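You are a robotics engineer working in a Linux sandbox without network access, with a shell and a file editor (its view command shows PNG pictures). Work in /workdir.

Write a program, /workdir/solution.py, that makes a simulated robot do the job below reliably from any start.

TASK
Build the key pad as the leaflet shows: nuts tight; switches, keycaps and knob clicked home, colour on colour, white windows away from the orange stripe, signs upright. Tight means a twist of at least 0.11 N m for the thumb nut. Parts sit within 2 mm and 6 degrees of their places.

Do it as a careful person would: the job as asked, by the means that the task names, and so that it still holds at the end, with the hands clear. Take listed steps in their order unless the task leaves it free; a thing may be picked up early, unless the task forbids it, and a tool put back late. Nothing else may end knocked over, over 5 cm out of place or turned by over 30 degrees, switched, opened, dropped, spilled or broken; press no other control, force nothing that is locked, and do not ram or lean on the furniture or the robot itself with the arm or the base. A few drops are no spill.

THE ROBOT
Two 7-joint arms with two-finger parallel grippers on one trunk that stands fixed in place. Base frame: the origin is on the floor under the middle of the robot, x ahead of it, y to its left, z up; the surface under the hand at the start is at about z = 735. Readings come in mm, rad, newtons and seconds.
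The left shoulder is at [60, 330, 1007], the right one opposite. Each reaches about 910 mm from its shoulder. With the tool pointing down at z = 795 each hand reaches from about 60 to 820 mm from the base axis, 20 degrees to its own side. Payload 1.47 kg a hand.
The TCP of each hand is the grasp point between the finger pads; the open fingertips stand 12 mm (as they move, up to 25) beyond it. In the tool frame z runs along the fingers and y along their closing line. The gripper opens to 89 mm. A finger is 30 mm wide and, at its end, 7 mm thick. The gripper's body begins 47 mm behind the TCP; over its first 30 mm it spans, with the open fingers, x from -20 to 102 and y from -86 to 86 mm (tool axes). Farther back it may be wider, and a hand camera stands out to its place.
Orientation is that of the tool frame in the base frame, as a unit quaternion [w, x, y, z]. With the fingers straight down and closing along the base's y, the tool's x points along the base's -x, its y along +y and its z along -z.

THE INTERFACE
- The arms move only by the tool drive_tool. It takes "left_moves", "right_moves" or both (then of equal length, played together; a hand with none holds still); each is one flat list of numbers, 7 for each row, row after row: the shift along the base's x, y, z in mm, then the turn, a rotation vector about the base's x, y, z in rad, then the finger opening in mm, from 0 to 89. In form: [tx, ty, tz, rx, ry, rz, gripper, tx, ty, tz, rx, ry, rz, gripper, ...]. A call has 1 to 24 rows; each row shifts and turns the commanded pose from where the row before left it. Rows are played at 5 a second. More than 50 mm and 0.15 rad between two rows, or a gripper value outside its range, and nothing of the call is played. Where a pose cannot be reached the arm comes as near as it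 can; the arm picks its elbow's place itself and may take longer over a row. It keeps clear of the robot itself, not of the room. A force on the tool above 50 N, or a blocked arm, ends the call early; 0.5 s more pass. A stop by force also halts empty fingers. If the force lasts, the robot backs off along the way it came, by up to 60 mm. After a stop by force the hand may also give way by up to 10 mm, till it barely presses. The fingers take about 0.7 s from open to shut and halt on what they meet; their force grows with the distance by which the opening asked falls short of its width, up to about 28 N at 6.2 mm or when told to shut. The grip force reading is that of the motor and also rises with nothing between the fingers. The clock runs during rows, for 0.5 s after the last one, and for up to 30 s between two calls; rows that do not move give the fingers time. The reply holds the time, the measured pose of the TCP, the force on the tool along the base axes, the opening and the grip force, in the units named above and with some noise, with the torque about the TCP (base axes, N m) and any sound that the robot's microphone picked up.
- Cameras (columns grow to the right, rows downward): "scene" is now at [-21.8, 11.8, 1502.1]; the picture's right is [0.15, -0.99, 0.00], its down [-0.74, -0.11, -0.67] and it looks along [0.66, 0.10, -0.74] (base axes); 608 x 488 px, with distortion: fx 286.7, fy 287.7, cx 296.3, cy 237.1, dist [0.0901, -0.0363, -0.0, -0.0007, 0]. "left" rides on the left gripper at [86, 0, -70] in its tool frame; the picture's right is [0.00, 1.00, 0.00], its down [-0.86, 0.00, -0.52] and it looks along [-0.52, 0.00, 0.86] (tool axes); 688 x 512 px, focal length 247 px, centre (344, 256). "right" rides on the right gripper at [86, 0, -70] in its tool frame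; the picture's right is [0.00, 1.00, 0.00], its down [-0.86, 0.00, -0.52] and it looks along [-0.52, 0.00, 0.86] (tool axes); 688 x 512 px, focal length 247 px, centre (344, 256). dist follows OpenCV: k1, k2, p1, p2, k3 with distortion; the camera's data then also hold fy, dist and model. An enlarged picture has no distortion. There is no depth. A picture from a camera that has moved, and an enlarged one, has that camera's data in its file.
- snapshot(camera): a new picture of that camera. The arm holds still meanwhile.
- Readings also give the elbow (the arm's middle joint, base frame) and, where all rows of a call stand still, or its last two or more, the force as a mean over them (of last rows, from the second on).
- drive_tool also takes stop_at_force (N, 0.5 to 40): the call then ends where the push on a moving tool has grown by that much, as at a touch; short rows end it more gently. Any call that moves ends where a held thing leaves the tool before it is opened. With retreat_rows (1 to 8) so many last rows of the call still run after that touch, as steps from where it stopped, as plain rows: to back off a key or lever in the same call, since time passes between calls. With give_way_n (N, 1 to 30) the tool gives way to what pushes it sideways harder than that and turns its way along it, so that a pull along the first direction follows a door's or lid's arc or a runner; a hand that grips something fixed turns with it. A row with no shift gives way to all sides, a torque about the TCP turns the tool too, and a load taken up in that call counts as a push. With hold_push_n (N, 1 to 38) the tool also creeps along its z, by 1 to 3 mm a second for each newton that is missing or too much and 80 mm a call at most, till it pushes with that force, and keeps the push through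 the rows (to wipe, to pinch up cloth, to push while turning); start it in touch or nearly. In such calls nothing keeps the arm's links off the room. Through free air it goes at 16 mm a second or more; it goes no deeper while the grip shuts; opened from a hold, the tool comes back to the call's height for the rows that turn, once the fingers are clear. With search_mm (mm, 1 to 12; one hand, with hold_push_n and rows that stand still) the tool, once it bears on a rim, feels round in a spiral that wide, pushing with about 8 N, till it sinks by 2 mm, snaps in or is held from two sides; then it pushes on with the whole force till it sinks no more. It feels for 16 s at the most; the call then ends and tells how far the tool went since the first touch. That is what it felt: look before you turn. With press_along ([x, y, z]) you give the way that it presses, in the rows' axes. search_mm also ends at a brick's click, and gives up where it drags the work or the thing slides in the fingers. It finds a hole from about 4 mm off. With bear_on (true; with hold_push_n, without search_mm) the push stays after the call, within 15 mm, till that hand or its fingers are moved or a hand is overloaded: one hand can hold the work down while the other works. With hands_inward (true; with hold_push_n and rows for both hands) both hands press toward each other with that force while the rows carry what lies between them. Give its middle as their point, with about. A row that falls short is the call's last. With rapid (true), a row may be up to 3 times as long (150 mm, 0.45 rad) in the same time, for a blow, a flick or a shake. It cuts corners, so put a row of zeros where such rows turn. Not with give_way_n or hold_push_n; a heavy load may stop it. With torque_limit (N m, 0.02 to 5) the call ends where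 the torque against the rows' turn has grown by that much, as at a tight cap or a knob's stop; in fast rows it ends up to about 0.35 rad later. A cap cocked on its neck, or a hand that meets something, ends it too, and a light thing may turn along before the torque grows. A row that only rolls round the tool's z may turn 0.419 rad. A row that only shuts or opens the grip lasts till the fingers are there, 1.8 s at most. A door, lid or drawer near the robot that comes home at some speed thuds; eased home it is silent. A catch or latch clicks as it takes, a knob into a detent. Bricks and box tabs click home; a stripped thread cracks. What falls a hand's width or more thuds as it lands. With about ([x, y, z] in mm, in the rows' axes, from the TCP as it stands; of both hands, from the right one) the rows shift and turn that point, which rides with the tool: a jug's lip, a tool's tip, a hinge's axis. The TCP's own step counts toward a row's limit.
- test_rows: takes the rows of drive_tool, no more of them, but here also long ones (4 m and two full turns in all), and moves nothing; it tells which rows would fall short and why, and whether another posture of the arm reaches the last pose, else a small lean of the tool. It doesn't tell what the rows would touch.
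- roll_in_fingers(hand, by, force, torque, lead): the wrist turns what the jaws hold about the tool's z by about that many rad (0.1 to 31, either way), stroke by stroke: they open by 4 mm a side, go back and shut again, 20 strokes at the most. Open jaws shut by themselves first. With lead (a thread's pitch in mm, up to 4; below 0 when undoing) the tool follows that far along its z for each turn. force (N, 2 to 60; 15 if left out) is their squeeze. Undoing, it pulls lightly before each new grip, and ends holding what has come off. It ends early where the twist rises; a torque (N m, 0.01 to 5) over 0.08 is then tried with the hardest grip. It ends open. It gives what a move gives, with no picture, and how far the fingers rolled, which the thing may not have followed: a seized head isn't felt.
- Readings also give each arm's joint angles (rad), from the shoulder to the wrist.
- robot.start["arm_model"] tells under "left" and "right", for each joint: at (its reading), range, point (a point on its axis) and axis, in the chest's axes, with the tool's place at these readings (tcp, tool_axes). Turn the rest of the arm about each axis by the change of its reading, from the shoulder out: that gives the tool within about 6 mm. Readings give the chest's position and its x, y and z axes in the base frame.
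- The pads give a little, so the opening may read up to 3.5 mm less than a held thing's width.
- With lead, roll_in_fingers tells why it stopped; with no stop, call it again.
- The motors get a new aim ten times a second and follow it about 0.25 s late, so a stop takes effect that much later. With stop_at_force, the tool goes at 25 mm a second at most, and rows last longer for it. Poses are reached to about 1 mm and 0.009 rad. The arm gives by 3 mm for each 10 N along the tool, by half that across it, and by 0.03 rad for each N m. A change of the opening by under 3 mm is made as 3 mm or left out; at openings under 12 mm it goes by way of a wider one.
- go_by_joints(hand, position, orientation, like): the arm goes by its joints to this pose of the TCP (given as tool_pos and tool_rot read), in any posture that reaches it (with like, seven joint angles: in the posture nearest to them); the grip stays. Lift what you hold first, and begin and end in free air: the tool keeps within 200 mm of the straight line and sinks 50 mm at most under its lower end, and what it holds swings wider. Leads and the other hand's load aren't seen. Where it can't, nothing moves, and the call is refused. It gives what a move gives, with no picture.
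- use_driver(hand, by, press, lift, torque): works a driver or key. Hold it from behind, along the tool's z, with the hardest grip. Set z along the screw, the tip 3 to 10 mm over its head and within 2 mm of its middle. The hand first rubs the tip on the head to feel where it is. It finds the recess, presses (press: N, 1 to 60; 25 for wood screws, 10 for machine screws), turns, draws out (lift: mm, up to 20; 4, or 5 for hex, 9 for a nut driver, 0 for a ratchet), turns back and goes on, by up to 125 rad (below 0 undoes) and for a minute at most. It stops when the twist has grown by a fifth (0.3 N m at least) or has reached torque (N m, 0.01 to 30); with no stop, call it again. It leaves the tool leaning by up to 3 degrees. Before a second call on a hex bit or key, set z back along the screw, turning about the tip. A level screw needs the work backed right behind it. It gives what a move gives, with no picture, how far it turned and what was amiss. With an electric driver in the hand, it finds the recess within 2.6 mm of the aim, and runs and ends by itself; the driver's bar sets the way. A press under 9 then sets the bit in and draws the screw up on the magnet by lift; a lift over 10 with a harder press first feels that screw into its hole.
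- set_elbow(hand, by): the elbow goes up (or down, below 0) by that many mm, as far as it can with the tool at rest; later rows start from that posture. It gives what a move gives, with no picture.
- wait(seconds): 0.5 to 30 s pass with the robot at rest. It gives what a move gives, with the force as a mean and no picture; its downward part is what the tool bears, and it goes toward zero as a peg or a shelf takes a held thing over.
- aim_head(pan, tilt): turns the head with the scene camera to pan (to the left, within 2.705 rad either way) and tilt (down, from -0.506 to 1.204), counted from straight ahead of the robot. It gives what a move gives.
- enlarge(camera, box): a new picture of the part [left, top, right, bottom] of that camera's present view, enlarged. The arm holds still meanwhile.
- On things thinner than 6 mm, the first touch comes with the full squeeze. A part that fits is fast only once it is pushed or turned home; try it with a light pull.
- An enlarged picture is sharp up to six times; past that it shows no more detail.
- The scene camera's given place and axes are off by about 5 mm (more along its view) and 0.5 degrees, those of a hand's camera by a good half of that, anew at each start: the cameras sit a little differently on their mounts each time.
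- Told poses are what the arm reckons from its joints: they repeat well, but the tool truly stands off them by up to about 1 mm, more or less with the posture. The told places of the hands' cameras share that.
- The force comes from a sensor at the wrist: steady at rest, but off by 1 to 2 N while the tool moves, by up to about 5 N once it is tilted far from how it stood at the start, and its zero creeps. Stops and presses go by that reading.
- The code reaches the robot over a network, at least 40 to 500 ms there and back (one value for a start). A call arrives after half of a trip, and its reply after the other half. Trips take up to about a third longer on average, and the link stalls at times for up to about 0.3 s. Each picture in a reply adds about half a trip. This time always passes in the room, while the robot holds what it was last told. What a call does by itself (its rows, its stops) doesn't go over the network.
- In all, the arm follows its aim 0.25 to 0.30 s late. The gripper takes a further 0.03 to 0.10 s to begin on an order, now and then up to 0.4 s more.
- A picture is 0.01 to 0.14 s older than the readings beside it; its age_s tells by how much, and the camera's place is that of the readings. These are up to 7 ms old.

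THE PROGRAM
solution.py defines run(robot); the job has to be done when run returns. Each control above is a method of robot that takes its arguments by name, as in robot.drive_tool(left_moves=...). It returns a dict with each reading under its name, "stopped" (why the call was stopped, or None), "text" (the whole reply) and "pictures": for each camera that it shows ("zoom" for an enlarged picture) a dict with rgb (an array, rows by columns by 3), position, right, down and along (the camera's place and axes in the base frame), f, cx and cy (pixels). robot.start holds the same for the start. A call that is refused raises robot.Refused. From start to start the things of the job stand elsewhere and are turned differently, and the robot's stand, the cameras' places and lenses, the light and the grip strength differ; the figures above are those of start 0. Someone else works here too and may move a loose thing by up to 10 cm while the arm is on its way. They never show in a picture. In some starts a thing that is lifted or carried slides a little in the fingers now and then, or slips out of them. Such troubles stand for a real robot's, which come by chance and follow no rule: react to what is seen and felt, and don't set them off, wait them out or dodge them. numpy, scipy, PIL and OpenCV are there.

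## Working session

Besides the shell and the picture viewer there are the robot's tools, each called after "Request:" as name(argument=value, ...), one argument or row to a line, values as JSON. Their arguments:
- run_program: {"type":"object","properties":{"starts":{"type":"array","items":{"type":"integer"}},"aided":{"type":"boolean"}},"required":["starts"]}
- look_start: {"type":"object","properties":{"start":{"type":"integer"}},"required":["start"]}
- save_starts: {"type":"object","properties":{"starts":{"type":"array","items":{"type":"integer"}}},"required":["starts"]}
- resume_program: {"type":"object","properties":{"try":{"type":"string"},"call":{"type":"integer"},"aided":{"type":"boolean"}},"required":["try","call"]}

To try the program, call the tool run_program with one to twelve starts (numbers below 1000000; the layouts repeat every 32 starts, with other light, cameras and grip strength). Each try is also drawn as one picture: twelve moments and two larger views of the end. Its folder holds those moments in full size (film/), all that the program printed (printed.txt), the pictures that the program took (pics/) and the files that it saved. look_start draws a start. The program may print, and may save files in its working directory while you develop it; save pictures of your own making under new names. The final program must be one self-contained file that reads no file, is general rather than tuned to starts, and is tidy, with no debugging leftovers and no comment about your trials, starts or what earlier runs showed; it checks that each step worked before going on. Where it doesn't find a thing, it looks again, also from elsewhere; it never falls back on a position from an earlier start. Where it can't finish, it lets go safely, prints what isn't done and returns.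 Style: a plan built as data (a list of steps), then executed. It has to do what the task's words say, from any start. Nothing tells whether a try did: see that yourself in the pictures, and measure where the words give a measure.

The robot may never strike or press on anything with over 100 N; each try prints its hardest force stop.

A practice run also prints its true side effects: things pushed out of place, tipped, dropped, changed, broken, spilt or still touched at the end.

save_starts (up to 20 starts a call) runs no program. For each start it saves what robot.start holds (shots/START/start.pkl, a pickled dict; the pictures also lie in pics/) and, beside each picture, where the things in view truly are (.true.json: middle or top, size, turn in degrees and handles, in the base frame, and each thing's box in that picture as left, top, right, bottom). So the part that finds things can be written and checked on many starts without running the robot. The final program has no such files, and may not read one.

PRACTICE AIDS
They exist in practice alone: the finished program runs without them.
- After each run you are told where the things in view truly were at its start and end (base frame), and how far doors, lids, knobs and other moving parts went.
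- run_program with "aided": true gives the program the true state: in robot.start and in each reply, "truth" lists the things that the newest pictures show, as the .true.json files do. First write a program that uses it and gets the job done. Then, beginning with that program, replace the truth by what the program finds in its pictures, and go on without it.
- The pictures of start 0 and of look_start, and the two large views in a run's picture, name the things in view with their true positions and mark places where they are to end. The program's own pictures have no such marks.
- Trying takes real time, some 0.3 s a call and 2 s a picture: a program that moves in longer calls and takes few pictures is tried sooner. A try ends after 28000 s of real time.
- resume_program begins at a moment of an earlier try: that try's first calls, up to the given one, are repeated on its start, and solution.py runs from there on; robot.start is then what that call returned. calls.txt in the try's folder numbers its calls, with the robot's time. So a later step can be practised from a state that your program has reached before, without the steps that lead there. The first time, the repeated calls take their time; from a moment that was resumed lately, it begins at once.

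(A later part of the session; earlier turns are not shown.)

```bash
cd /workdir && cat src/i_job.py
```

```text
# ---------------------------------------------------------------- handling things

STATIONS = {"left": [(570, 500), (640, 290), (570, 70)], "right": [(640, -30), (570, -260)]}
SITE = np.array([430.0, 0.0])
IN_HAND = (1.0, 0.5, 1.0, 3, 5, 3)
ON_ITS_FEET = (2, 2, 1, 0.2, 0.2, 1)


def lies_on(point, thing):
    local = apply(inverse(thing.pose), point)
    return local[2] > 3 and np.all(np.abs(local[:2]) < thing.shape.corners.max(0)[:2] + 2)


class Hands:
    """Looks at things, takes them and puts them down."""

    def __init__(self, robot):
        self.robot, self.things = robot, all_things()
        self.arms = [Arm(robot, name) for name in STATIONS]
        self.base, self.outdated = self.things["base"], True
        self.shunned = []   # grasps that have failed

    def relief(self, *left_out):
        held = [arm.load for arm in self.arms]
        return Relief([thing for thing in self.things.values() if thing not in (*left_out, *held)])

    def route(self, arm, goal, opening, *further):
        """A clear way to the goal, from where the arm also reaches the further poses, or None."""
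        ways = islice(routes(arm, self.relief(), goal, opening), 3)
        return next((way for way in ways if arm.reaches([*way, *further])), None)

    def travel(self, arm, goals, opening):
        """Goes to the first of these poses to which there is a way."""
        for goal in islice(goals, 12):
            if way := self.route(arm, goal, opening):
                return arm.go(*way, opening=opening)
        raise Setback(f"there is no way for the {arm.name} hand")

    def park(self, arm):
        if not arm.resting():
            self.travel(arm, [arm.rest], arm.opening)

    def call(self, arm):
        """Gives one arm the table to itself."""
        self.park(next(other for other in self.arms if other is not arm))
        return arm

    def survey(self):
        """Finds all things from above."""
        views, axes = [], leaned(180.0, 25.0)
        for arm in sorted(self.arms, key=Arm.resting):
            pictures = []
            for station in STATIONS[self.call(arm).name]:
                eye = np.r_[station + RANDOM.uniform(-25, 25, 2) * (arm.balance is not None), 1120]
                self.travel(arm, [frame(eye - axes @ CAMERA[:3, 3], axes)], OPEN)
                pictures.append(arm.overlook())
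            if arm.balance is None:
                arm.calibrate(pictures)
            views += map(arm.view, pictures)
        finder, guesses = Finder(views, self.things.values()), {thing: thing.pose for thing in self.things.values()}
        for thing in guesses:
            thing.pose = None
        for thing, guess in guesses.items():
            fit = finder.search(thing, WORK_AREA, guess)
            thing.pose = fit.pose if fit.score >= thing.kind.good else None
        self.outdated = False

    def close_views(self, arm, point, fine):
        """Two views of a place, from different sides."""
        views, (distance, span) = [], (170, 110) if fine else (230, 260)
        for _ in range(2):
            sights = [unit(view.eye - point) for view in views]
            self.travel(arm, viewpoints(arm, self.relief(), point, distance, sights), OPEN)
            views.append(arm.look(point, span))
        return views

    def refit(self, host, views, screens, needed=True):
        """Follows a small shift of the base or a tray. If it is needed and not there, the table is out of date."""
        for shift in [(0, 0, 0), *raised(circle(0, 0, 12, 4), 0)]:
            pose, support = refine(host.shape, levelled(host.pose) @ frame(shift), views, (4, 2.5, 1.5, 1, 0.7),
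                                   ON_ITS_FEET, screens=screens)
            if support > 0.4 and tints_fit(host.shape, pose, views, screens) > 0.15:
                host.pose = pose
                return
        if needed:
            self.outdated = True
            raise Setback(f"the {host.name} is not where it was")

    def locate(self, arm, thing):
        """Finds the thing exactly, and its neighbours with it."""
        middle = thing.middle
        views = self.close_views(arm, middle, thing.shape.fine)
        finder = Finder(views, self.things.values())
        near = [other for other in finder.others(thing) if norm(other.middle - middle) < other.shape.radius + 35]
        for host in near:
            if host.kind in (BASE, TRAY):
                self.refit(host, views, [other.placed() for other in (thing, *near) if other is not host],
                           host is self.base and lies_on(middle, host))
        fit = finder.search(thing, middle[:2] + np.array([[-45.0], [45.0]]), thing.pose)
        if fit.score < thing.kind.good:
            self.outdated = True
            raise Setback(f"the {thing.name} is not where it was")
        thing.pose, thing.turn_known = fit.pose, fit.turn_known
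        for other in near:
            if other.shape.fine and (fit := finder.fit(other, other.pose)).score >= other.kind.good:
                other.pose = fit.pose

    def choose_grasp(self, arm, thing, offers):
        """The best grasp to which the arm has a way, with that way."""
        tried = list(self.shunned)
        for grasp in islice(ranked_grasps(thing, arm, self.relief(thing), offers), 3000):
            if all(turn_between(grasp.tool, tool) > 12 or norm(grasp.tool[:3, 3] - tool[:3, 3]) > 25 for tool in tried):
                if way := self.route(arm, shifted(grasp.tool, 35 * way_in(grasp.tool)), grasp.opening, grasp.tool):
                    return grasp, way
                tried.append(grasp.tool)
                if len(tried) > len(self.shunned) + 10:
                    break
        raise Setback(f"the {arm.name} hand has no grasp on the {thing.name}")

    def take(self, arm, thing, offers):
        """Takes up a thing that has just been located."""
        seen, thing.pose = thing.pose, self.relief(thing).rested(thing)
        grasp, way = self.choose_grasp(arm, thing, offers)
        arm.go(*way, opening=grasp.opening)
        view = arm.look(thing.middle, 70 if thing.shape.fine else 260)
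        screens = [other.placed() for other in self.things.values() if other is not thing and other.pose is not None]
        seen, support = refine(thing.shape, seen, [view], (3, 2, 1.2, 0.8), (1, 1, 0.5, 1, 1, 1), screens=screens)
        if support < 0.25:
            raise Setback(f"the {thing.name} is no longer there")
        tool = shifted(grasp.tool, apply(seen, thing.shape.middle) - thing.middle)
        grip, out = gripped(thing, grasp.hold, grasp.tool), way_in(tool)
        self.shunned.append(tool)
        if not arm.move(shifted(tool, 9 * out), stop_at_force=8)["stopped"]:
            arm.move(tool, shift=1.5, stop_at_force=5)
        short = (arm.pose[:3, 3] - tool[:3, 3]) @ out
        if short > 2.5:
            raise Setback(f"the fingers met something on the way to the {thing.name}")
        arm.jaws(grasp.width - 10)
        grip = shifted(grip, apply(inverse(arm.pose), tool[:3, 3]) * [1, 0, 1])
        if arm.move(shifted(arm.pose, 35 * UP), shift=5, stop_at_force=20 if thing is self.base else 5)["stopped"] or not arm.holding():
            arm.jaws(grasp.opening)
            raise Setback(f"the {thing.name} did not come along")
        arm.load, arm.grip = thing, grip
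        self.shunned = []
        self.in_hand(arm, arm.look(apply(arm.pose @ arm.grip, thing.shape.middle), 50 if thing.shape.fine else 260))

    def in_hand(self, arm, view):
        """The held thing's pose in the tool's frame, as a view shows it. If it has slid, that becomes its grip."""
        thing, tool = arm.load, arm.pose
        finder, guess = Finder([view], [thing]), tool @ arm.grip
        fit = finder.settle(thing, guess, finder.nearby(thing, apply(guess, thing.shape.middle)), IN_HAND, tool[:3, :3])
        slid = finder.fit(thing, guess)
        if slid.score > max(fit.score + 0.15, thing.kind.good):
            fit = slid
        if fit.score < 0.6 * thing.kind.good:
            return arm.grip
        if thing.kind.symmetry == 4 and not fit.turn_known:
            fit.pose = min(fit.pose @ frame(axes=rot_z(np.arange(4) * 90.0)), key=lambda pose: turn_between(pose, guess))
        if fit is slid:
            arm.grip = inverse(tool) @ fit.pose
        return inverse(tool) @ fit.pose

    def goals(self, arm, offers):
        """The places for the held thing, best first."""
        relief, width = self.relief(), round(arm.width + 0.5)
        for offer in offers:
            yield from islice(seatings(arm, relief, arm.grip, width, offer, slack=1), 4)
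        yield from layings(arm, relief, width, (470, 230 if arm.load.kind is SWITCH else 230 * arm.side))

    def put(self, arm, offers):
        """Puts the held thing into the best place that it can go to. Gives that goal."""
        for goal in islice(self.goals(arm, offers), 24):
            tool = goal.pose @ inverse(arm.grip)
            beside = goal.host and not arm.load.shape.fine    # from right above, a large part hides its seat
            if way := self.route(arm, shifted(tool, [-75 if beside else 0, 0, goal.seat.entry + 22]), arm.opening, tool):
                arm.go(*way, sweep=8 if arm.load.shape.fine else 4, shift=45 if arm.load.shape.fine else 20)
                self.lower(arm, goal)
                self.let_go(arm)
                return goal
        raise Setback(f"there is no place for the {arm.load.name}")

    def line_up(self, arm, goal, aim):
        """Brings the held thing right over its seat, watching both. Gives its pose in the tool's frame."""
        thing, grip, over = arm.load, arm.grip, np.r_[aim, goal.seat.entry + 2]
        for _ in range(5):
            thing.pose = arm.pose @ grip
            if goal.host and (thing.shape.fine or norm(thing.pose[:2, 3] - goal.pose[:2, 3]) > 50):
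                view = arm.look((thing.middle + goal.pose[:3, 3]) / 2, 90 if thing.shape.fine else 260)
                grip = self.in_hand(arm, view)
                thing.pose = arm.pose @ grip
                self.refit(goal.host, [view], [thing.placed()])
            miss = goal.pose[:3, 3] + over - thing.pose[:3, 3]
            if norm(miss[:2]) < (0.6 if goal.host else 3) and abs(miss[2]) < 2:
                break
            pose = goal.pose if thing.kind.symmetry or not goal.host else frame(goal.pose[:3, 3], rot_z(yaw_of(thing.pose)))
            if turn_between(pose, thing.pose) > 15:
                raise Setback(f"the {thing.name} has turned in the fingers")
            tool = shifted(pose, over) @ inverse(grip)
            arm.go(*[shifted(tool, -miss[2] * UP)] * int(norm(miss[:2]) > 5), tool, shift=15)
        return grip

    def lower(self, arm, goal):
        """Lowers the held thing until its seat has it; after a miss it tries a little to the side."""
        for aside in (0, 0, 1, -1):
            grip = self.line_up(arm, goal, aside * unit(arm.pose[:2, 0]))
            start = arm.pose
            arm.move(shifted(start, (goal.pose[2, 3] + goal.rise - 1 - (start @ grip)[2, 3]) * UP), shift=1, stop_at_force=5)
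            if not arm.holding():
                raise Setback(f"the {arm.load.name} has slipped out")
            if (arm.pose @ grip)[2, 3] - goal.pose[2, 3] < goal.seat.caught:
                return
            arm.go(start)
        raise Setback(f"the {arm.load.name} does not go into its place")

    def let_go(self, arm):
        arm.load.pose, arm.load = arm.pose @ arm.grip, None
        arm.jaws(arm.width + 6)
        arm.go(shifted(arm.pose, 35 * way_in(arm.pose)), shift=12)

    def recover(self):
        """Gets the hands up and empty."""
        for arm in self.arms:
            arm.read(self.robot.wait(seconds=0.5))
            if arm.load and not arm.holding():
                arm.load.pose, arm.load = shifted(arm.pose @ arm.grip, (TABLE + 8 - (arm.pose @ arm.grip)[2, 3]) * UP), None
            if self.relief().room(arm.pose, arm.width, 6) < 20:
                arm.move(shifted(arm.pose, 35 * (UP if arm.load else way_in(arm.pose))), shift=12)
            if arm.load:
                self.put(arm, [])


# ---------------------------------------------------------------- the job

class Builder(Hands):
    """Each action does one handling of a thing, and tells whether its step is done."""

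    def __init__(self, robot):
        super().__init__(robot)
        self.home, self.fastened, self.misses = None, set(), 0

    def attend(self, thing):
        """Calls the nearer arm, or now and then the other, and has it locate the thing."""
        near, far = sorted(self.arms, key=lambda arm: max(norm(arm.shoulder - thing.middle), 640) + 10 * arm.resting())
        arm = self.call(far if self.misses % 3 == 2 and norm(far.shoulder - thing.middle) < 850 else near)
        self.locate(arm, thing)
        return arm

    def clear(self, carrier, but=None):
        """Takes one small part off a large one that it lies on. Tells whether there was none."""
        for rider in self.things.values():
            if rider.shape.fine and rider is not but and rider.pose is not None and lies_on(rider.middle, carrier):
                arm = self.attend(rider)
                if lies_on(rider.middle, carrier):
                    self.take(arm, rider, [])
                    self.put(arm, [])
                return False
        return True

    def offers(self, thing):
        turns = frame(axes=rot_z(YAWS))
        offers = [Goal(thing.place @ turns[:1 if thing.kind.symmetry else None], thing.kind.seat, self.base, 100)]
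        tray = self.things["switch tray"]
        if thing.kind is SWITCH and tray.pose is not None:
            holes = raised(np.array(FOAM_HOLES), FOAM_TOP + 4.5)
            holes = holes[self.relief(thing).above(apply(tray.pose, holes), 12) > 0]
            offers.append(Goal((frame(holes)[:, None] @ turns).reshape(-1, 4, 4), IN_FOAM, tray, 70))
        return offers[not thing.turn_known:]

    def offset(self, thing):
        """How far the thing is from its place: sideways, upward, and in degrees."""
        pose = inverse(self.base.pose @ thing.place) @ thing.pose
        return norm(pose[:2, 3]), pose[2, 3], turn_between(pose, np.eye(4)) if thing.kind.symmetry else tilt_of(pose)

    def move_base(self, place):
        if not self.clear(self.base):
            return False
        arm = self.attend(self.base)
        if norm(self.base.pose[:2, 3] - place[:2, 3]) < 25:
            return True
        offers = [Goal(place[None], BASE.seat, worth=100)]
        self.take(arm, self.base, offers)
        self.put(arm, offers)
        return False

    def draw_near(self, base):
        """Brings the base to a free spot that both hands reach."""
        if self.home is None:
            self.home = frame(np.r_[base.pose[:2, 3], TABLE], rot_z(yaw_of(base.pose)))
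        spots, free = self.relief(base).open_spots()
        return self.move_base(frame(spots[np.argmin(norm(spots[:, :2] - SITE) + 10 * np.maximum(110 - free, 0))], rot_z(-90.0)))

    def put_back(self, base):
        """Brings the pad to where the base stood, unless something else stands there now."""
        taken = self.relief(base).above(apply(self.home, base.shape.points * [1, 1, 0]), 2).min() < -1
        return taken or self.move_base(self.home)

    def install(self, thing, fasten=None):
        if not (self.clear(self.base, thing) and (thing.shape.fine or self.clear(thing))):
            return False
        arm = self.attend(thing)
        aside, above, turned = self.offset(thing)
        if (max(aside, above) < 1.5 and turned < 5 and thing in self.fastened) if fasten else (max(aside, above) < 3 and turned < 2):
            self.base.shape.add(self.things.pop(thing.name).shape, thing.place).done()
            return True
        if fasten and aside < 2 and above < thing.kind.seat.caught + 1 and turned < 12:
            fasten(arm, thing)
            self.fastened.add(thing)
        else:
            self.fastened.discard(thing)
            offers = self.offers(thing)
            self.take(arm, thing, offers)
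            self.put(arm, offers)
        return False

    def over(self, arm, thing, tips, opening, yaws):
        """Brings the hand, pointing down, over a part's place. Gives its pose with the fingertips at that height."""
        point = apply(self.base.pose @ thing.place, [0, 0, tips + tip(opening)])
        tools = sorted(frame(point, attitude(yaw_of(self.base.pose) + np.array(yaws))), key=lambda tool: abs(arm.roll(tool)))
        self.travel(arm, [shifted(tool, 25 * UP) for tool in tools], opening)
        return min(tools, key=lambda tool: turn_between(tool, arm.pose))

    def press(self, arm, thing):
        """Presses a part with the shut fingers, harder each time, until it clicks."""
        tool = self.over(arm, thing, thing.shape.corners[:, 2].max() + self.offset(thing)[1] + 2, 0, (90, 270))
        arm.go(tool, shift=12)
        for force in (12, 24, 36):
            if arm.play([[0.0] * 7] * 8, hold_push_n=force).get("heard"):
                break
        arm.go(shifted(tool, 25 * UP), shift=12)

    def tighten(self, arm, nut):
        """Rolls a nut down its stud until the twist says that it is tight."""
        tool = self.over(arm, nut, 6, 30, range(0, 360, 30))
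        for _ in range(7):
            arm.go(tool, opening=30, shift=8, stop_at_force=10)
            reply = arm.read(self.robot.roll_in_fingers(hand=arm.name, by=12, force=15, torque=0.16, lead=0.8))
            if "rose to the torque" in reply["text"]:
                return arm.go(shifted(arm.pose, 30 * UP), opening=30, shift=12)
        raise Setback(f"the {nut.name} does not get tight")

    def lay(self, thing):
        return self.install(thing)

    def screw(self, thing):
        return self.install(thing, self.tighten)

    def click(self, thing):
        return self.install(thing, self.press)

    def carry_out(self, action, name):
        """Repeats an action until its step is done, looking over the table again where that is needed."""
        thing, self.misses = self.things[name], 0
        for _ in range(24):
            try:
                if self.misses:
                    self.recover()
                if self.outdated or thing.pose is None or self.base.pose is None:
                    self.survey()
                if thing.pose is None or self.base.pose is None:
                    raise Setback("it was not found, or the base was not")
                if action(self, thing):
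                    return True
            except (Setback, self.robot.Refused) as trouble:
                print(f"{name}: {trouble}")
                self.misses += 1
                if self.misses > 8:
                    break
        return False

    def finish(self):
        for leave in (self.recover, *(partial(self.park, arm) for arm in self.arms)):
            try:
                leave()
            except (Setback, self.robot.Refused) as trouble:
                print(trouble)


PLAN = [(Builder.draw_near, "base"), (Builder.lay, "board"), (Builder.lay, "plate"),
        (Builder.screw, "left nut"), (Builder.screw, "right nut"),
        *((Builder.click, f"{colour} switch") for colour in KEYS),
        *((Builder.click, f"{colour} keycap") for colour in KEYS),
        (Builder.click, "knob"), (Builder.put_back, "base")]


def run(robot):
    builder = Builder(robot)
    left = list(dropwhile(lambda step: builder.carry_out(*step), PLAN))
    builder.finish()
    print("Not done: " + ", ".join(f"{action.__name__} {name}" for action, name in left) if left else "The key pad is built.")
```

```bash
cd /workdir && cat src/a_geom.py src/b_shape.py src/c_models.py
```

```text
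"""Builds the key pad: board, plate, two nuts, seven switches, seven keycaps and the knob.

Parts are found by fitting edge models to the hand cameras' pictures. The job is a list of steps;
each step brings one part to its place and checks it there. Lengths are in mm, poses are 4 x 4.
"""
from dataclasses import dataclass
from functools import cache, cached_property, partial
from itertools import dropwhile, islice, product

import cv2
import numpy as np
from scipy.spatial import cKDTree
from scipy.spatial.transform import Rotation

# ---------------------------------------------------------------- geometry

UP = np.array([0.0, 0.0, 1.0])
DOWN = np.diag([-1.0, 1.0, -1.0])
inverse = np.linalg.inv


def unit(v):
    v = np.asarray(v, float)
    return v / np.maximum(np.linalg.norm(v, axis=-1, keepdims=True), 1e-12)


def norm(v):
    return np.linalg.norm(v, axis=-1)


def dot(a, b):
    return np.sum(a * b, axis=-1)


def rot(vector):
    return Rotation.from_rotvec(vector).as_matrix()


def rotvec(matrix):
    return Rotation.from_matrix(matrix).as_rotvec()


def turn(axis, degrees):
    return rot(unit(axis) * np.radians(degrees)[..., None])


def rot_z(degrees):
    return turn(UP, degrees)


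def frame(position=(0, 0, 0), axes=np.eye(3)):
    """A pose, or a stack of poses."""
    position = np.asarray(position, float)
    pose = np.tile(np.eye(4), (*np.broadcast_shapes(position.shape[:-1], axes.shape[:-2]), 1, 1))
    pose[..., :3, 3], pose[..., :3, :3] = position, axes
    return pose


def apply(pose, points):
    """Where the pose, or each of a stack, takes one point or several."""
    points = np.asarray(points, float)
    if points.ndim == 1:
        return pose[..., :3, :3] @ points + pose[..., :3, 3]
    return points @ np.swapaxes(pose[..., :3, :3], -1, -2) + pose[..., None, :3, 3]


def shifted(pose, by):
    return frame(pose[..., :3, 3] + by, pose[..., :3, :3])


def angle(a, b):
    return np.degrees(np.arccos(np.clip(dot(unit(a), unit(b)), -1, 1)))


def heading(v):
    return np.degrees(np.arctan2(v[..., 1], v[..., 0]))


def level(degrees):
    return rot_z(degrees)[..., 0]


def wrap(degrees, period=360.0):
    return (degrees + period / 2) % period - period / 2


def swing(a, b):
    """The rotation vector of the shortest turn that takes direction a to direction b."""
    return unit(np.cross(a, b)) * np.radians(angle(a, b))[..., None]


def tilt_of(pose):
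    return angle(pose[..., :3, 2], UP)


def yaw_of(pose):
    return heading(rot(swing(pose[:3, 2], UP)) @ pose[:3, 0])


def levelled(pose):
    return frame(pose[:3, 3], rot_z(yaw_of(pose)))


def turn_between(a, b):
    return np.degrees(norm(rotvec(a[..., :3, :3] @ b[:3, :3].T)))


def rectangle(x, y, width, depth):
    return np.array([[1, -1], [1, 1], [-1, 1], [-1, -1]]) * [width / 2, depth / 2] + [x, y]


def circle(x, y, diameter, sides=24):
    a = np.arange(sides) * 2 * np.pi / sides
    return np.c_[x + diameter / 2 * np.cos(a), y + diameter / 2 * np.sin(a)]


def raised(outline, z):
    return np.c_[outline, np.full(len(outline), float(z))]


# ---------------------------------------------------------------- shapes

def spiral(radii, heights):
    a = np.arange(len(radii)) * np.pi * (3 - np.sqrt(5))
    return np.c_[radii * np.cos(a), radii * np.sin(a), heights]


def sphere(count):
    z = 1 - (2 * np.arange(count) + 1) / count
    return spiral(np.sqrt(1 - z * z), z)


ASPECTS = sphere(800)
ASPECT_TREE = cKDTree(ASPECTS)
# Hue (degrees) and saturation of each paint, each with its spread, once the table has its usual colour.
TINTS = {"table": (33, 3.0, 0.48, 0.075), "brass": (35, 4.0, 0.69, 0.06), "red": (5, 6.5, 0.69, 0.13),
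         "orange": (21, 4.0, 0.66, 0.11), "yellow": (46, 4.0, 0.66, 0.11), "green": (106, 18, 0.46, 0.14),
         "blue": (-141, 15, 0.5, 0.2), "purple": (-62, 20, 0.42, 0.16), "pink": (-4, 11, 0.38, 0.08)}
PAINTS = ["any", "light", "dark", "grey", *TINTS]
LIGHT, DARK, WOOD = map(PAINTS.index, ("light", "dark", "table"))


def pierce(planes, starts, ways):
    """Where along the rays they enter and leave a convex solid."""
    room = planes[:, 3] - starts @ planes[:, :3].T
    rate = ways @ planes[:, :3].T
    rate = np.where(np.abs(rate) < 1e-9, 1e-9, rate)
    return np.where(rate < 0, room / rate, -np.inf).max(-1), np.where(rate > 0, room / rate, np.inf).min(-1)


class Shape:
    """A thing as painted convex solids, with points along the edges that a camera can see."""

    def __init__(self, spacing, paint="any"):
        self.spacing, self.paint = spacing, PAINTS.index(paint)
        self.samples = []   # point, tangent, the normals of both faces, smooth, weight
        self.solids = []    # corners, planes, paint, flat

    def edge(self, a, b, left, right, smooth, weight):
        count = max(1, round(norm(b - a) / self.spacing))
        for s in (np.arange(count) + 0.5) / count:
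            self.samples.append(np.r_[a + s * (b - a), unit(b - a), left, right, smooth, weight])

    def solid(self, rings, paint, weight=1.0, flat=False):
        """Adds the convex solid through outlines at rising heights, given as (outline, z)."""
        rings = [raised(outline, z) for outline, z in rings]
        sides = len(rings[0])
        walls = [unit(np.cross(np.roll(low, -1, 0) - low, high - low)) for low, high in zip(rings, rings[1:])]
        faces = [np.tile(-UP, (sides, 1))] + walls + [np.tile(UP, (sides, 1))]
        for k, i in product(range(len(rings)), range(sides if weight else 0)):
            corner, following = rings[k][i], rings[k][(i + 1) % sides]
            if not flat:
                self.edge(corner, following, faces[k][i], faces[k + 1][i], False, weight)
            elif k:
                self.edge(corner, following, UP, UP, False, weight)
            if k < len(walls) and not flat:
                self.edge(corner, rings[k + 1][i], walls[k][i], walls[k][i - 1], sides > 8, weight)
        planes = [np.c_[wall, np.sum(wall * ring, 1)] for wall, ring in zip(walls, rings)]
        planes += [[np.r_[-UP, -rings[0][0, 2]]], [np.r_[UP, rings[-1][0, 2]]]]
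        self.solids.append((np.vstack(rings), np.vstack(planes), PAINTS.index(paint), flat))
        return self

    def slab(self, outline, low, high, paint, weight=1.0):
        return self.solid([(outline, low), (outline, high)], paint, weight)

    def block(self, rings, paint, at=(0, 0), weight=1.0):
        return self.solid([(rectangle(*at, size, size), z) for size, z in rings], paint, weight)

    def barrel(self, rings, paint, at=(0, 0), sides=24, weight=1.0):
        return self.solid([(circle(*at, size, sides), z) for size, z in rings], paint, weight)

    def mark(self, outline, z, paint, weight=1.0):
        return self.solid([(outline, z - 0.02), (outline, z + 0.02)], paint, weight, flat=True)

    def add(self, other, pose, edges=True):
        axes = pose[:3, :3].T
        for s in other.samples if edges else ():
            self.samples.append(np.r_[apply(pose, s[:3]), (s[3:12].reshape(3, 3) @ axes).ravel(), s[12:]])
        for corners, planes, paint, flat in other.solids:
            normals = planes[:, :3] @ axes
            self.solids.append((apply(pose, corners), np.c_[normals, planes[:, 3] + normals @ pose[:3, 3]], paint, flat))
        return self

    def done(self):
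        s = np.array(self.samples).reshape(-1, 14)
        self.points, self.tangents, self.left, self.right = s[:, 0:3], s[:, 3:6], s[:, 6:9], s[:, 9:12]
        self.smooth, self.weights = s[:, 12] > 0, s[:, 13]
        self.corners = np.vstack([solid[0] for solid in self.solids])
        self.middle = (self.corners.min(0) + self.corners.max(0)) / 2
        self.radius = np.linalg.norm(self.corners - self.middle, axis=1).max()
        self.fine = self.radius < 30
        self.aspects = {}
        return self

    def cast(self, starts, way):
        """How far along parallel rays the first surface lies, and its paint."""
        depth, paints = np.full(len(starts), np.inf), np.zeros(len(starts), int)
        for _, planes, paint, _ in self.solids:
            enter, leave = pierce(planes, starts, way)
            hit = (enter < leave) & (enter <= depth + 1e-6)
            depth[hit], paints[hit] = enter[hit], paint
        return depth, paints

    def look(self, sight, count):
        """Even samples of the look from a direction, as rows: a point from the middle, its paint, 1 for a hit.

        Samples beside the shape carry its main paint.
        """
        disc = spiral(np.sqrt((np.arange(count) + 0.5) / count), np.zeros(count))
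        starts = 1.1 * self.radius * disc @ rot(swing(UP, sight)).T
        depth, paints = self.cast(starts + self.middle, -sight)
        hit = np.isfinite(depth)
        return np.c_[starts - np.outer(np.where(hit, depth, 0), sight), np.where(hit, paints, self.paint), hit]

    def aspect(self, index):
        """The look from one of the ASPECTS, and some of the edge points in it with their tangents."""
        if index not in self.aspects:
            seen = self.seen_edges(self.middle + 3000 * ASPECTS[index])
            share = np.cumsum(self.weights[seen])
            seen = seen[np.searchsorted(share, (np.arange(100) + 0.5) / 100 * share[-1])]
            self.aspects[index] = (self.look(ASPECTS[index], 260 if self.fine else 900).astype(np.float32),
                                   np.c_[self.points[seen] - self.middle, self.tangents[seen]].astype(np.float32))
        return self.aspects[index]

    @cached_property
    def face(self):
        """Points on the face that bears the last mark, and their shades at each quarter turn of the shape."""
        height = self.solids[-1][0][:, 2].max()
        points = raised(np.array(list(product(np.arange(-17, 18) * 0.3, repeat=2))), height)
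        casts = [self.cast(points @ rot_z(90.0 * k) + 20 * UP, -UP) for k in range(4)]
        on = np.abs(casts[0][0] - 20) < 0.1
        return points[on], np.array([1.0 * (paints == LIGHT) - (paints == DARK) for _, paints in casts])[:, on]

    def holds(self, point):
        """Whether the point lies well inside one of the broad solids."""
        ring = point + raised(circle(0, 0, 10, 4), 0)
        return any(np.all(ring @ planes[:, :3].T < planes[:, 3] - 0.7) for _, planes, _, _ in self.solids)

    def hides(self, points, eye):
        hidden = np.zeros(len(points), bool)
        for _, planes, _, flat in self.solids:
            if not flat:
                enter, leave = pierce(planes - [0, 0, 0, 0.06], points, eye - points)
                hidden |= np.maximum(enter, 0) < np.minimum(leave, 1)
        return hidden

    def seen_edges(self, eye):
        sight = unit(eye - self.points)
        a, b = np.sum(sight * self.left, 1), np.sum(sight * self.right, 1)
        facing = np.where(self.smooth, (a > 0) != (b > 0), np.maximum(a, b) > 0.02)
        index = np.flatnonzero(facing & (np.abs(np.sum(sight * self.tangents, 1)) < 0.94))
        return index[~self.hides(self.points[index], eye)]


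# ---------------------------------------------------------------- the parts
# A part's x runs along the pad and its y away from the orange stripe. Its z counts from its foot,
# a switch's from its flange.

PITCH = 19.05
KEYS = {"green": (-46 + 3 * PITCH, 16), "yellow": (-46 + 2 * PITCH, 16), "orange": (-46 + PITCH, 16),
        "red": (-46, 16), "pink": (-46 + 2.5 * PITCH, -16), "purple": (-46 + 1.5 * PITCH, -16),
        "blue": (-46 + 0.5 * PITCH, -16)}
STUDS = [(-74, 0), (74, 0)]
SHAFT = (43, 0)
FOAM_HOLES = [(x, -37.5) for x in (-60, -20, 20, 60)] + [(x, -82.5) for x in (-40, 0, 40)]
FOAM_TOP, TRAY_FLOOR = 14.0, 4.0
BOARD_SEAT, PLATE_SEAT, PLATE_TOP, CAP_SEAT, KNOB_SEAT = 19.9, 21.5, 26.4, 32.5, 29.0
SIGNS = {
    "red": ("light", [[(-2.25, -2.4), (0, -3.55), (2.25, -2.4), (2.25, 2.1), (-2.25, 2.1)]]),
    "orange": ("light", [[(0, -2.2), (0, 2.2), (-3.1, 0)], [(3.1, -2.2), (3.1, 2.2), (0, 0)]]),
    "yellow": ("dark", [[(-1.85, -2.55), (2.4, 0), (-1.85, 2.55)]]),
    "green": ("light", [[(-3.1, -2.2), (0, 0), (-3.1, 2.2)], [(0, -2.2), (3.1, 0), (0, 2.2)]]),
    "blue": ("light", [[(-2.9, -1.2), (-0.95, -1.2), (-0.95, 1.2), (-2.9, 1.2)],
                       [(-0.95, -1.2), (1.8, -2.9), (1.8, 2.9), (-0.95, 1.2)]]),
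    "purple": ("light", [[(-2.7, -0.5), (2.7, -0.5), (0, 2.9)], [(-2.7, -2.5), (2.7, -2.5), (2.7, -1.3), (-2.7, -1.3)]]),
    "pink": ("dark", [[(-2.55, 2.05), (0, -2.7), (2.55, 2.05)]]),
}


def switch_shape(colour):
    s = Shape(0.8, colour)
    s.barrel([(2.1, -7.65), (3.7, -6.25), (3.7, -4.5)], "dark", sides=12)
    s.block([(11.0, -4.5), (13.82, -2.6), (13.82, 0)], "grey")
    s.block([(15.65, 0), (11.38, 6.38)], colour)
    s.block([(5.7, 6.38), (5.7, 9.1), (3.5, 10.3)], colour, weight=0.6)
    return s.mark(rectangle(0, 4.46, 8.2, 2.33), 6.38, "light").done()


def underside(*outlines):
    s = Shape(1.0)
    for outline in outlines:
        s.mark(outline, 0, "any", 0.6)
    return s, frame(axes=DOWN)


def cap_shape(colour):
    s = Shape(0.8, colour).block([(17.6, 0), (12.9, 12.2)], colour)
    s.add(*underside(rectangle(0, 0, 15, 15), rectangle(0, 0, 8, 8)))
    paint, outlines = SIGNS[colour]
    for outline in outlines:
        s.mark(np.array(outline), 12.2, paint, weight=0.5)
    return s.done()


def nut_shape():
    s = Shape(1.2, "brass").barrel([(12, 0), (12, 3)], "brass", weight=0.3).barrel([(18.8, 3), (18.8, 12)], "brass")
    return s.add(*underside(circle(0, 0, 5.7))).mark(circle(0, 0, 5.7), 12, "dark").done()


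def knob_shape():
    s = Shape(1.4, "light").barrel([(21.6, 0), (21.6, 17.4)], "grey").add(*underside(circle(0, 0, 6.4)))
    return s.mark(circle(0, 0, 21.6), 17.4, "light", 0).done()


def board_shape():
    s = Shape(2.0, "green").slab(rectangle(0, 0, 168, 56), 0, 1.6, "green")
    for x, y in KEYS.values():
        s.mark(rectangle(x, y, 14.8, 14.8), 1.6, "light", 0.5).mark(rectangle(x, y, 13.2, 13.2), 1.6, "green", 0.5)
        s.mark(circle(x, y, 5, 12), 1.6, "any", 0.5)
    for stud in STUDS:
        s.mark(circle(*stud, 6, 16), 1.6, "any")
    s.block([(12, 1.6), (12, 4.3)], "grey", SHAFT)
    return s.barrel([(6, 4.3), (6, 20.3), (4.2, 21.6)], "grey", SHAFT, 16).done()


def plate_shape():
    s = Shape(2.0, "dark").slab(rectangle(0, 0, 168, 56), 0, 4.9, "dark")
    for colour, (x, y) in KEYS.items():
        s.mark(rectangle(x, y, 14.4, 14.4), 4.9, "any", 0.4)
        s.mark(rectangle(x, np.sign(y) * 26.05, 10.4, 2.8), 4.9, colour, 2.0)
    for stud in STUDS:
        s.mark(circle(*stud, 5.8, 16), 4.9, "any", 0.5)
    return s.mark(rectangle(*SHAFT, 14.4, 14.4), 4.9, "any", 0.4).done()


def base_shape():
    s = Shape(2.5, "dark").slab(rectangle(0, 0, 175.5, 71.8), 0, 14.4, "dark", 0.15)
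    s.mark(rectangle(0, -32.8, 160.3, 4.4), 14.4, "orange", 1.5).slab(rectangle(0, 0, 120, 9), 14.4, BOARD_SEAT, "dark")
    for stud in STUDS:
        s.barrel([(13.7, 14.4), (13.7, BOARD_SEAT)], "brass", stud)
        s.barrel([(5.1, BOARD_SEAT), (5.1, 32.3), (3.2, 34.2)], "grey", stud, 16)
    return s.done()


def tray_shape(rails, foam):
    s = Shape(5.0, "light").slab(rectangle(0, 0, 202, 232), 0, TRAY_FLOOR, "light", 0)
    for sx, sy in product((-1, 1), repeat=2):
        s.slab(rectangle(0, 0, 3, 15) @ rot_z(-45 * sx * sy)[:2, :2] + (99 * sx, 114 * sy), 0, 13, "light", 0)
    for side in (-1, 1):
        s.slab(rectangle(102.6 * side, 0, 3, 218), 0, 13, "light").slab(rectangle(0, 117.6 * side, 188, 3), 0, 13, "light")
    for rail in rails:
        s.slab(rectangle(*rail), TRAY_FLOOR, 16, "dark")
    if foam:
        s.slab(rectangle(0, -60, 159.3, 74.8), TRAY_FLOOR, FOAM_TOP, "dark")
        for hole in FOAM_HOLES:
            s.mark(circle(*hole, 4.7, 12), FOAM_TOP, "any", 0.5)
    return s.done()


def leaflet_shape():
    sheet = Shape(8.0).slab(rectangle(0, 148.5, 420, 297), -3, 0, "light")
    sheet.mark(rectangle(0, 148.5, 404, 281), 0, "any", 0)
    return Shape(8.0, "light").add(sheet, frame((0, 0, 3), turn((1, 0, 0), 60.5))).done()


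# ---------------------------------------------------------------- the hand, in the tool's frame

CAMERA = frame((85.85, 0, -70.14), unit([[0, 1, 0], [-0.856, 0, -0.517], [-0.517, 0, 0.856]]).T)
LENS = 247.4
OPEN = 89.0
FINGER_HALF = 15.5


def tip(width):
    """How far the fingertips stand beyond the TCP at an opening."""
    return np.interp(width, [0, 20, 40, 60, 75, 89], [24.4, 25.2, 23.9, 21.1, 17.3, 12.2])


def hand_boxes(width):
    """Boxes (low corner, high corner): plate, rib, knuckle and link of a finger, then the body."""
    y, z = width / 2, tip(width)
    return np.array([[(-FINGER_HALF, y, z - 39), (FINGER_HALF, y + 7, z)], [(-9, y + 7, z - 45), (9, y + 14, z - 11)],
                     [(-15, y, z - 56), (15, y + 20, z - 36)], [(-15, y + 5, -56), (15, y + 42, z - 50)],
                     [(-38, 0, -170), (38, 75, -50)], [(38, 0, -95), (102, 30, -47)], [(-60, 0, -300), (60, 60, -170)]])


def hand_covers(width):
    """The corners of those boxes that stand in the hand camera's picture."""
    grown = hand_boxes(width)[:5] + np.array([[-1.0], [1.0]])
    grown[4, 0, 2] = -62
    return [np.array(list(product(*box.T))) * [1, side, 1] for box in grown for side in (-1, 1)]


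def finger_outline():
    """The lines along which the camera sees the wide open fingers stand out."""
    s, facing = Shape(1.0), unit([1, 0, -1])
    for side in (-1, 1):
        for a, b in [((15.4, 51.3, 8.4), (15.4, 51.3, -2.6)), ((15.4, 47.2, 10.45), (15.4, 50.3, 10.45)),
                     ((11, 44.4, 11.67), (-10, 44.4, 11.67)), ((-15.15, 44.4, 5.5), (-15.15, 44.4, -17.5))]:
            s.edge(np.array(a) * [1, side, 1], np.array(b) * [1, side, 1], facing, facing, False, 1.0)
    s.mark(rectangle(0, 0, 30, 89), 0, "any", 0).done().middle = CAMERA[:3, 3]
    return s
```

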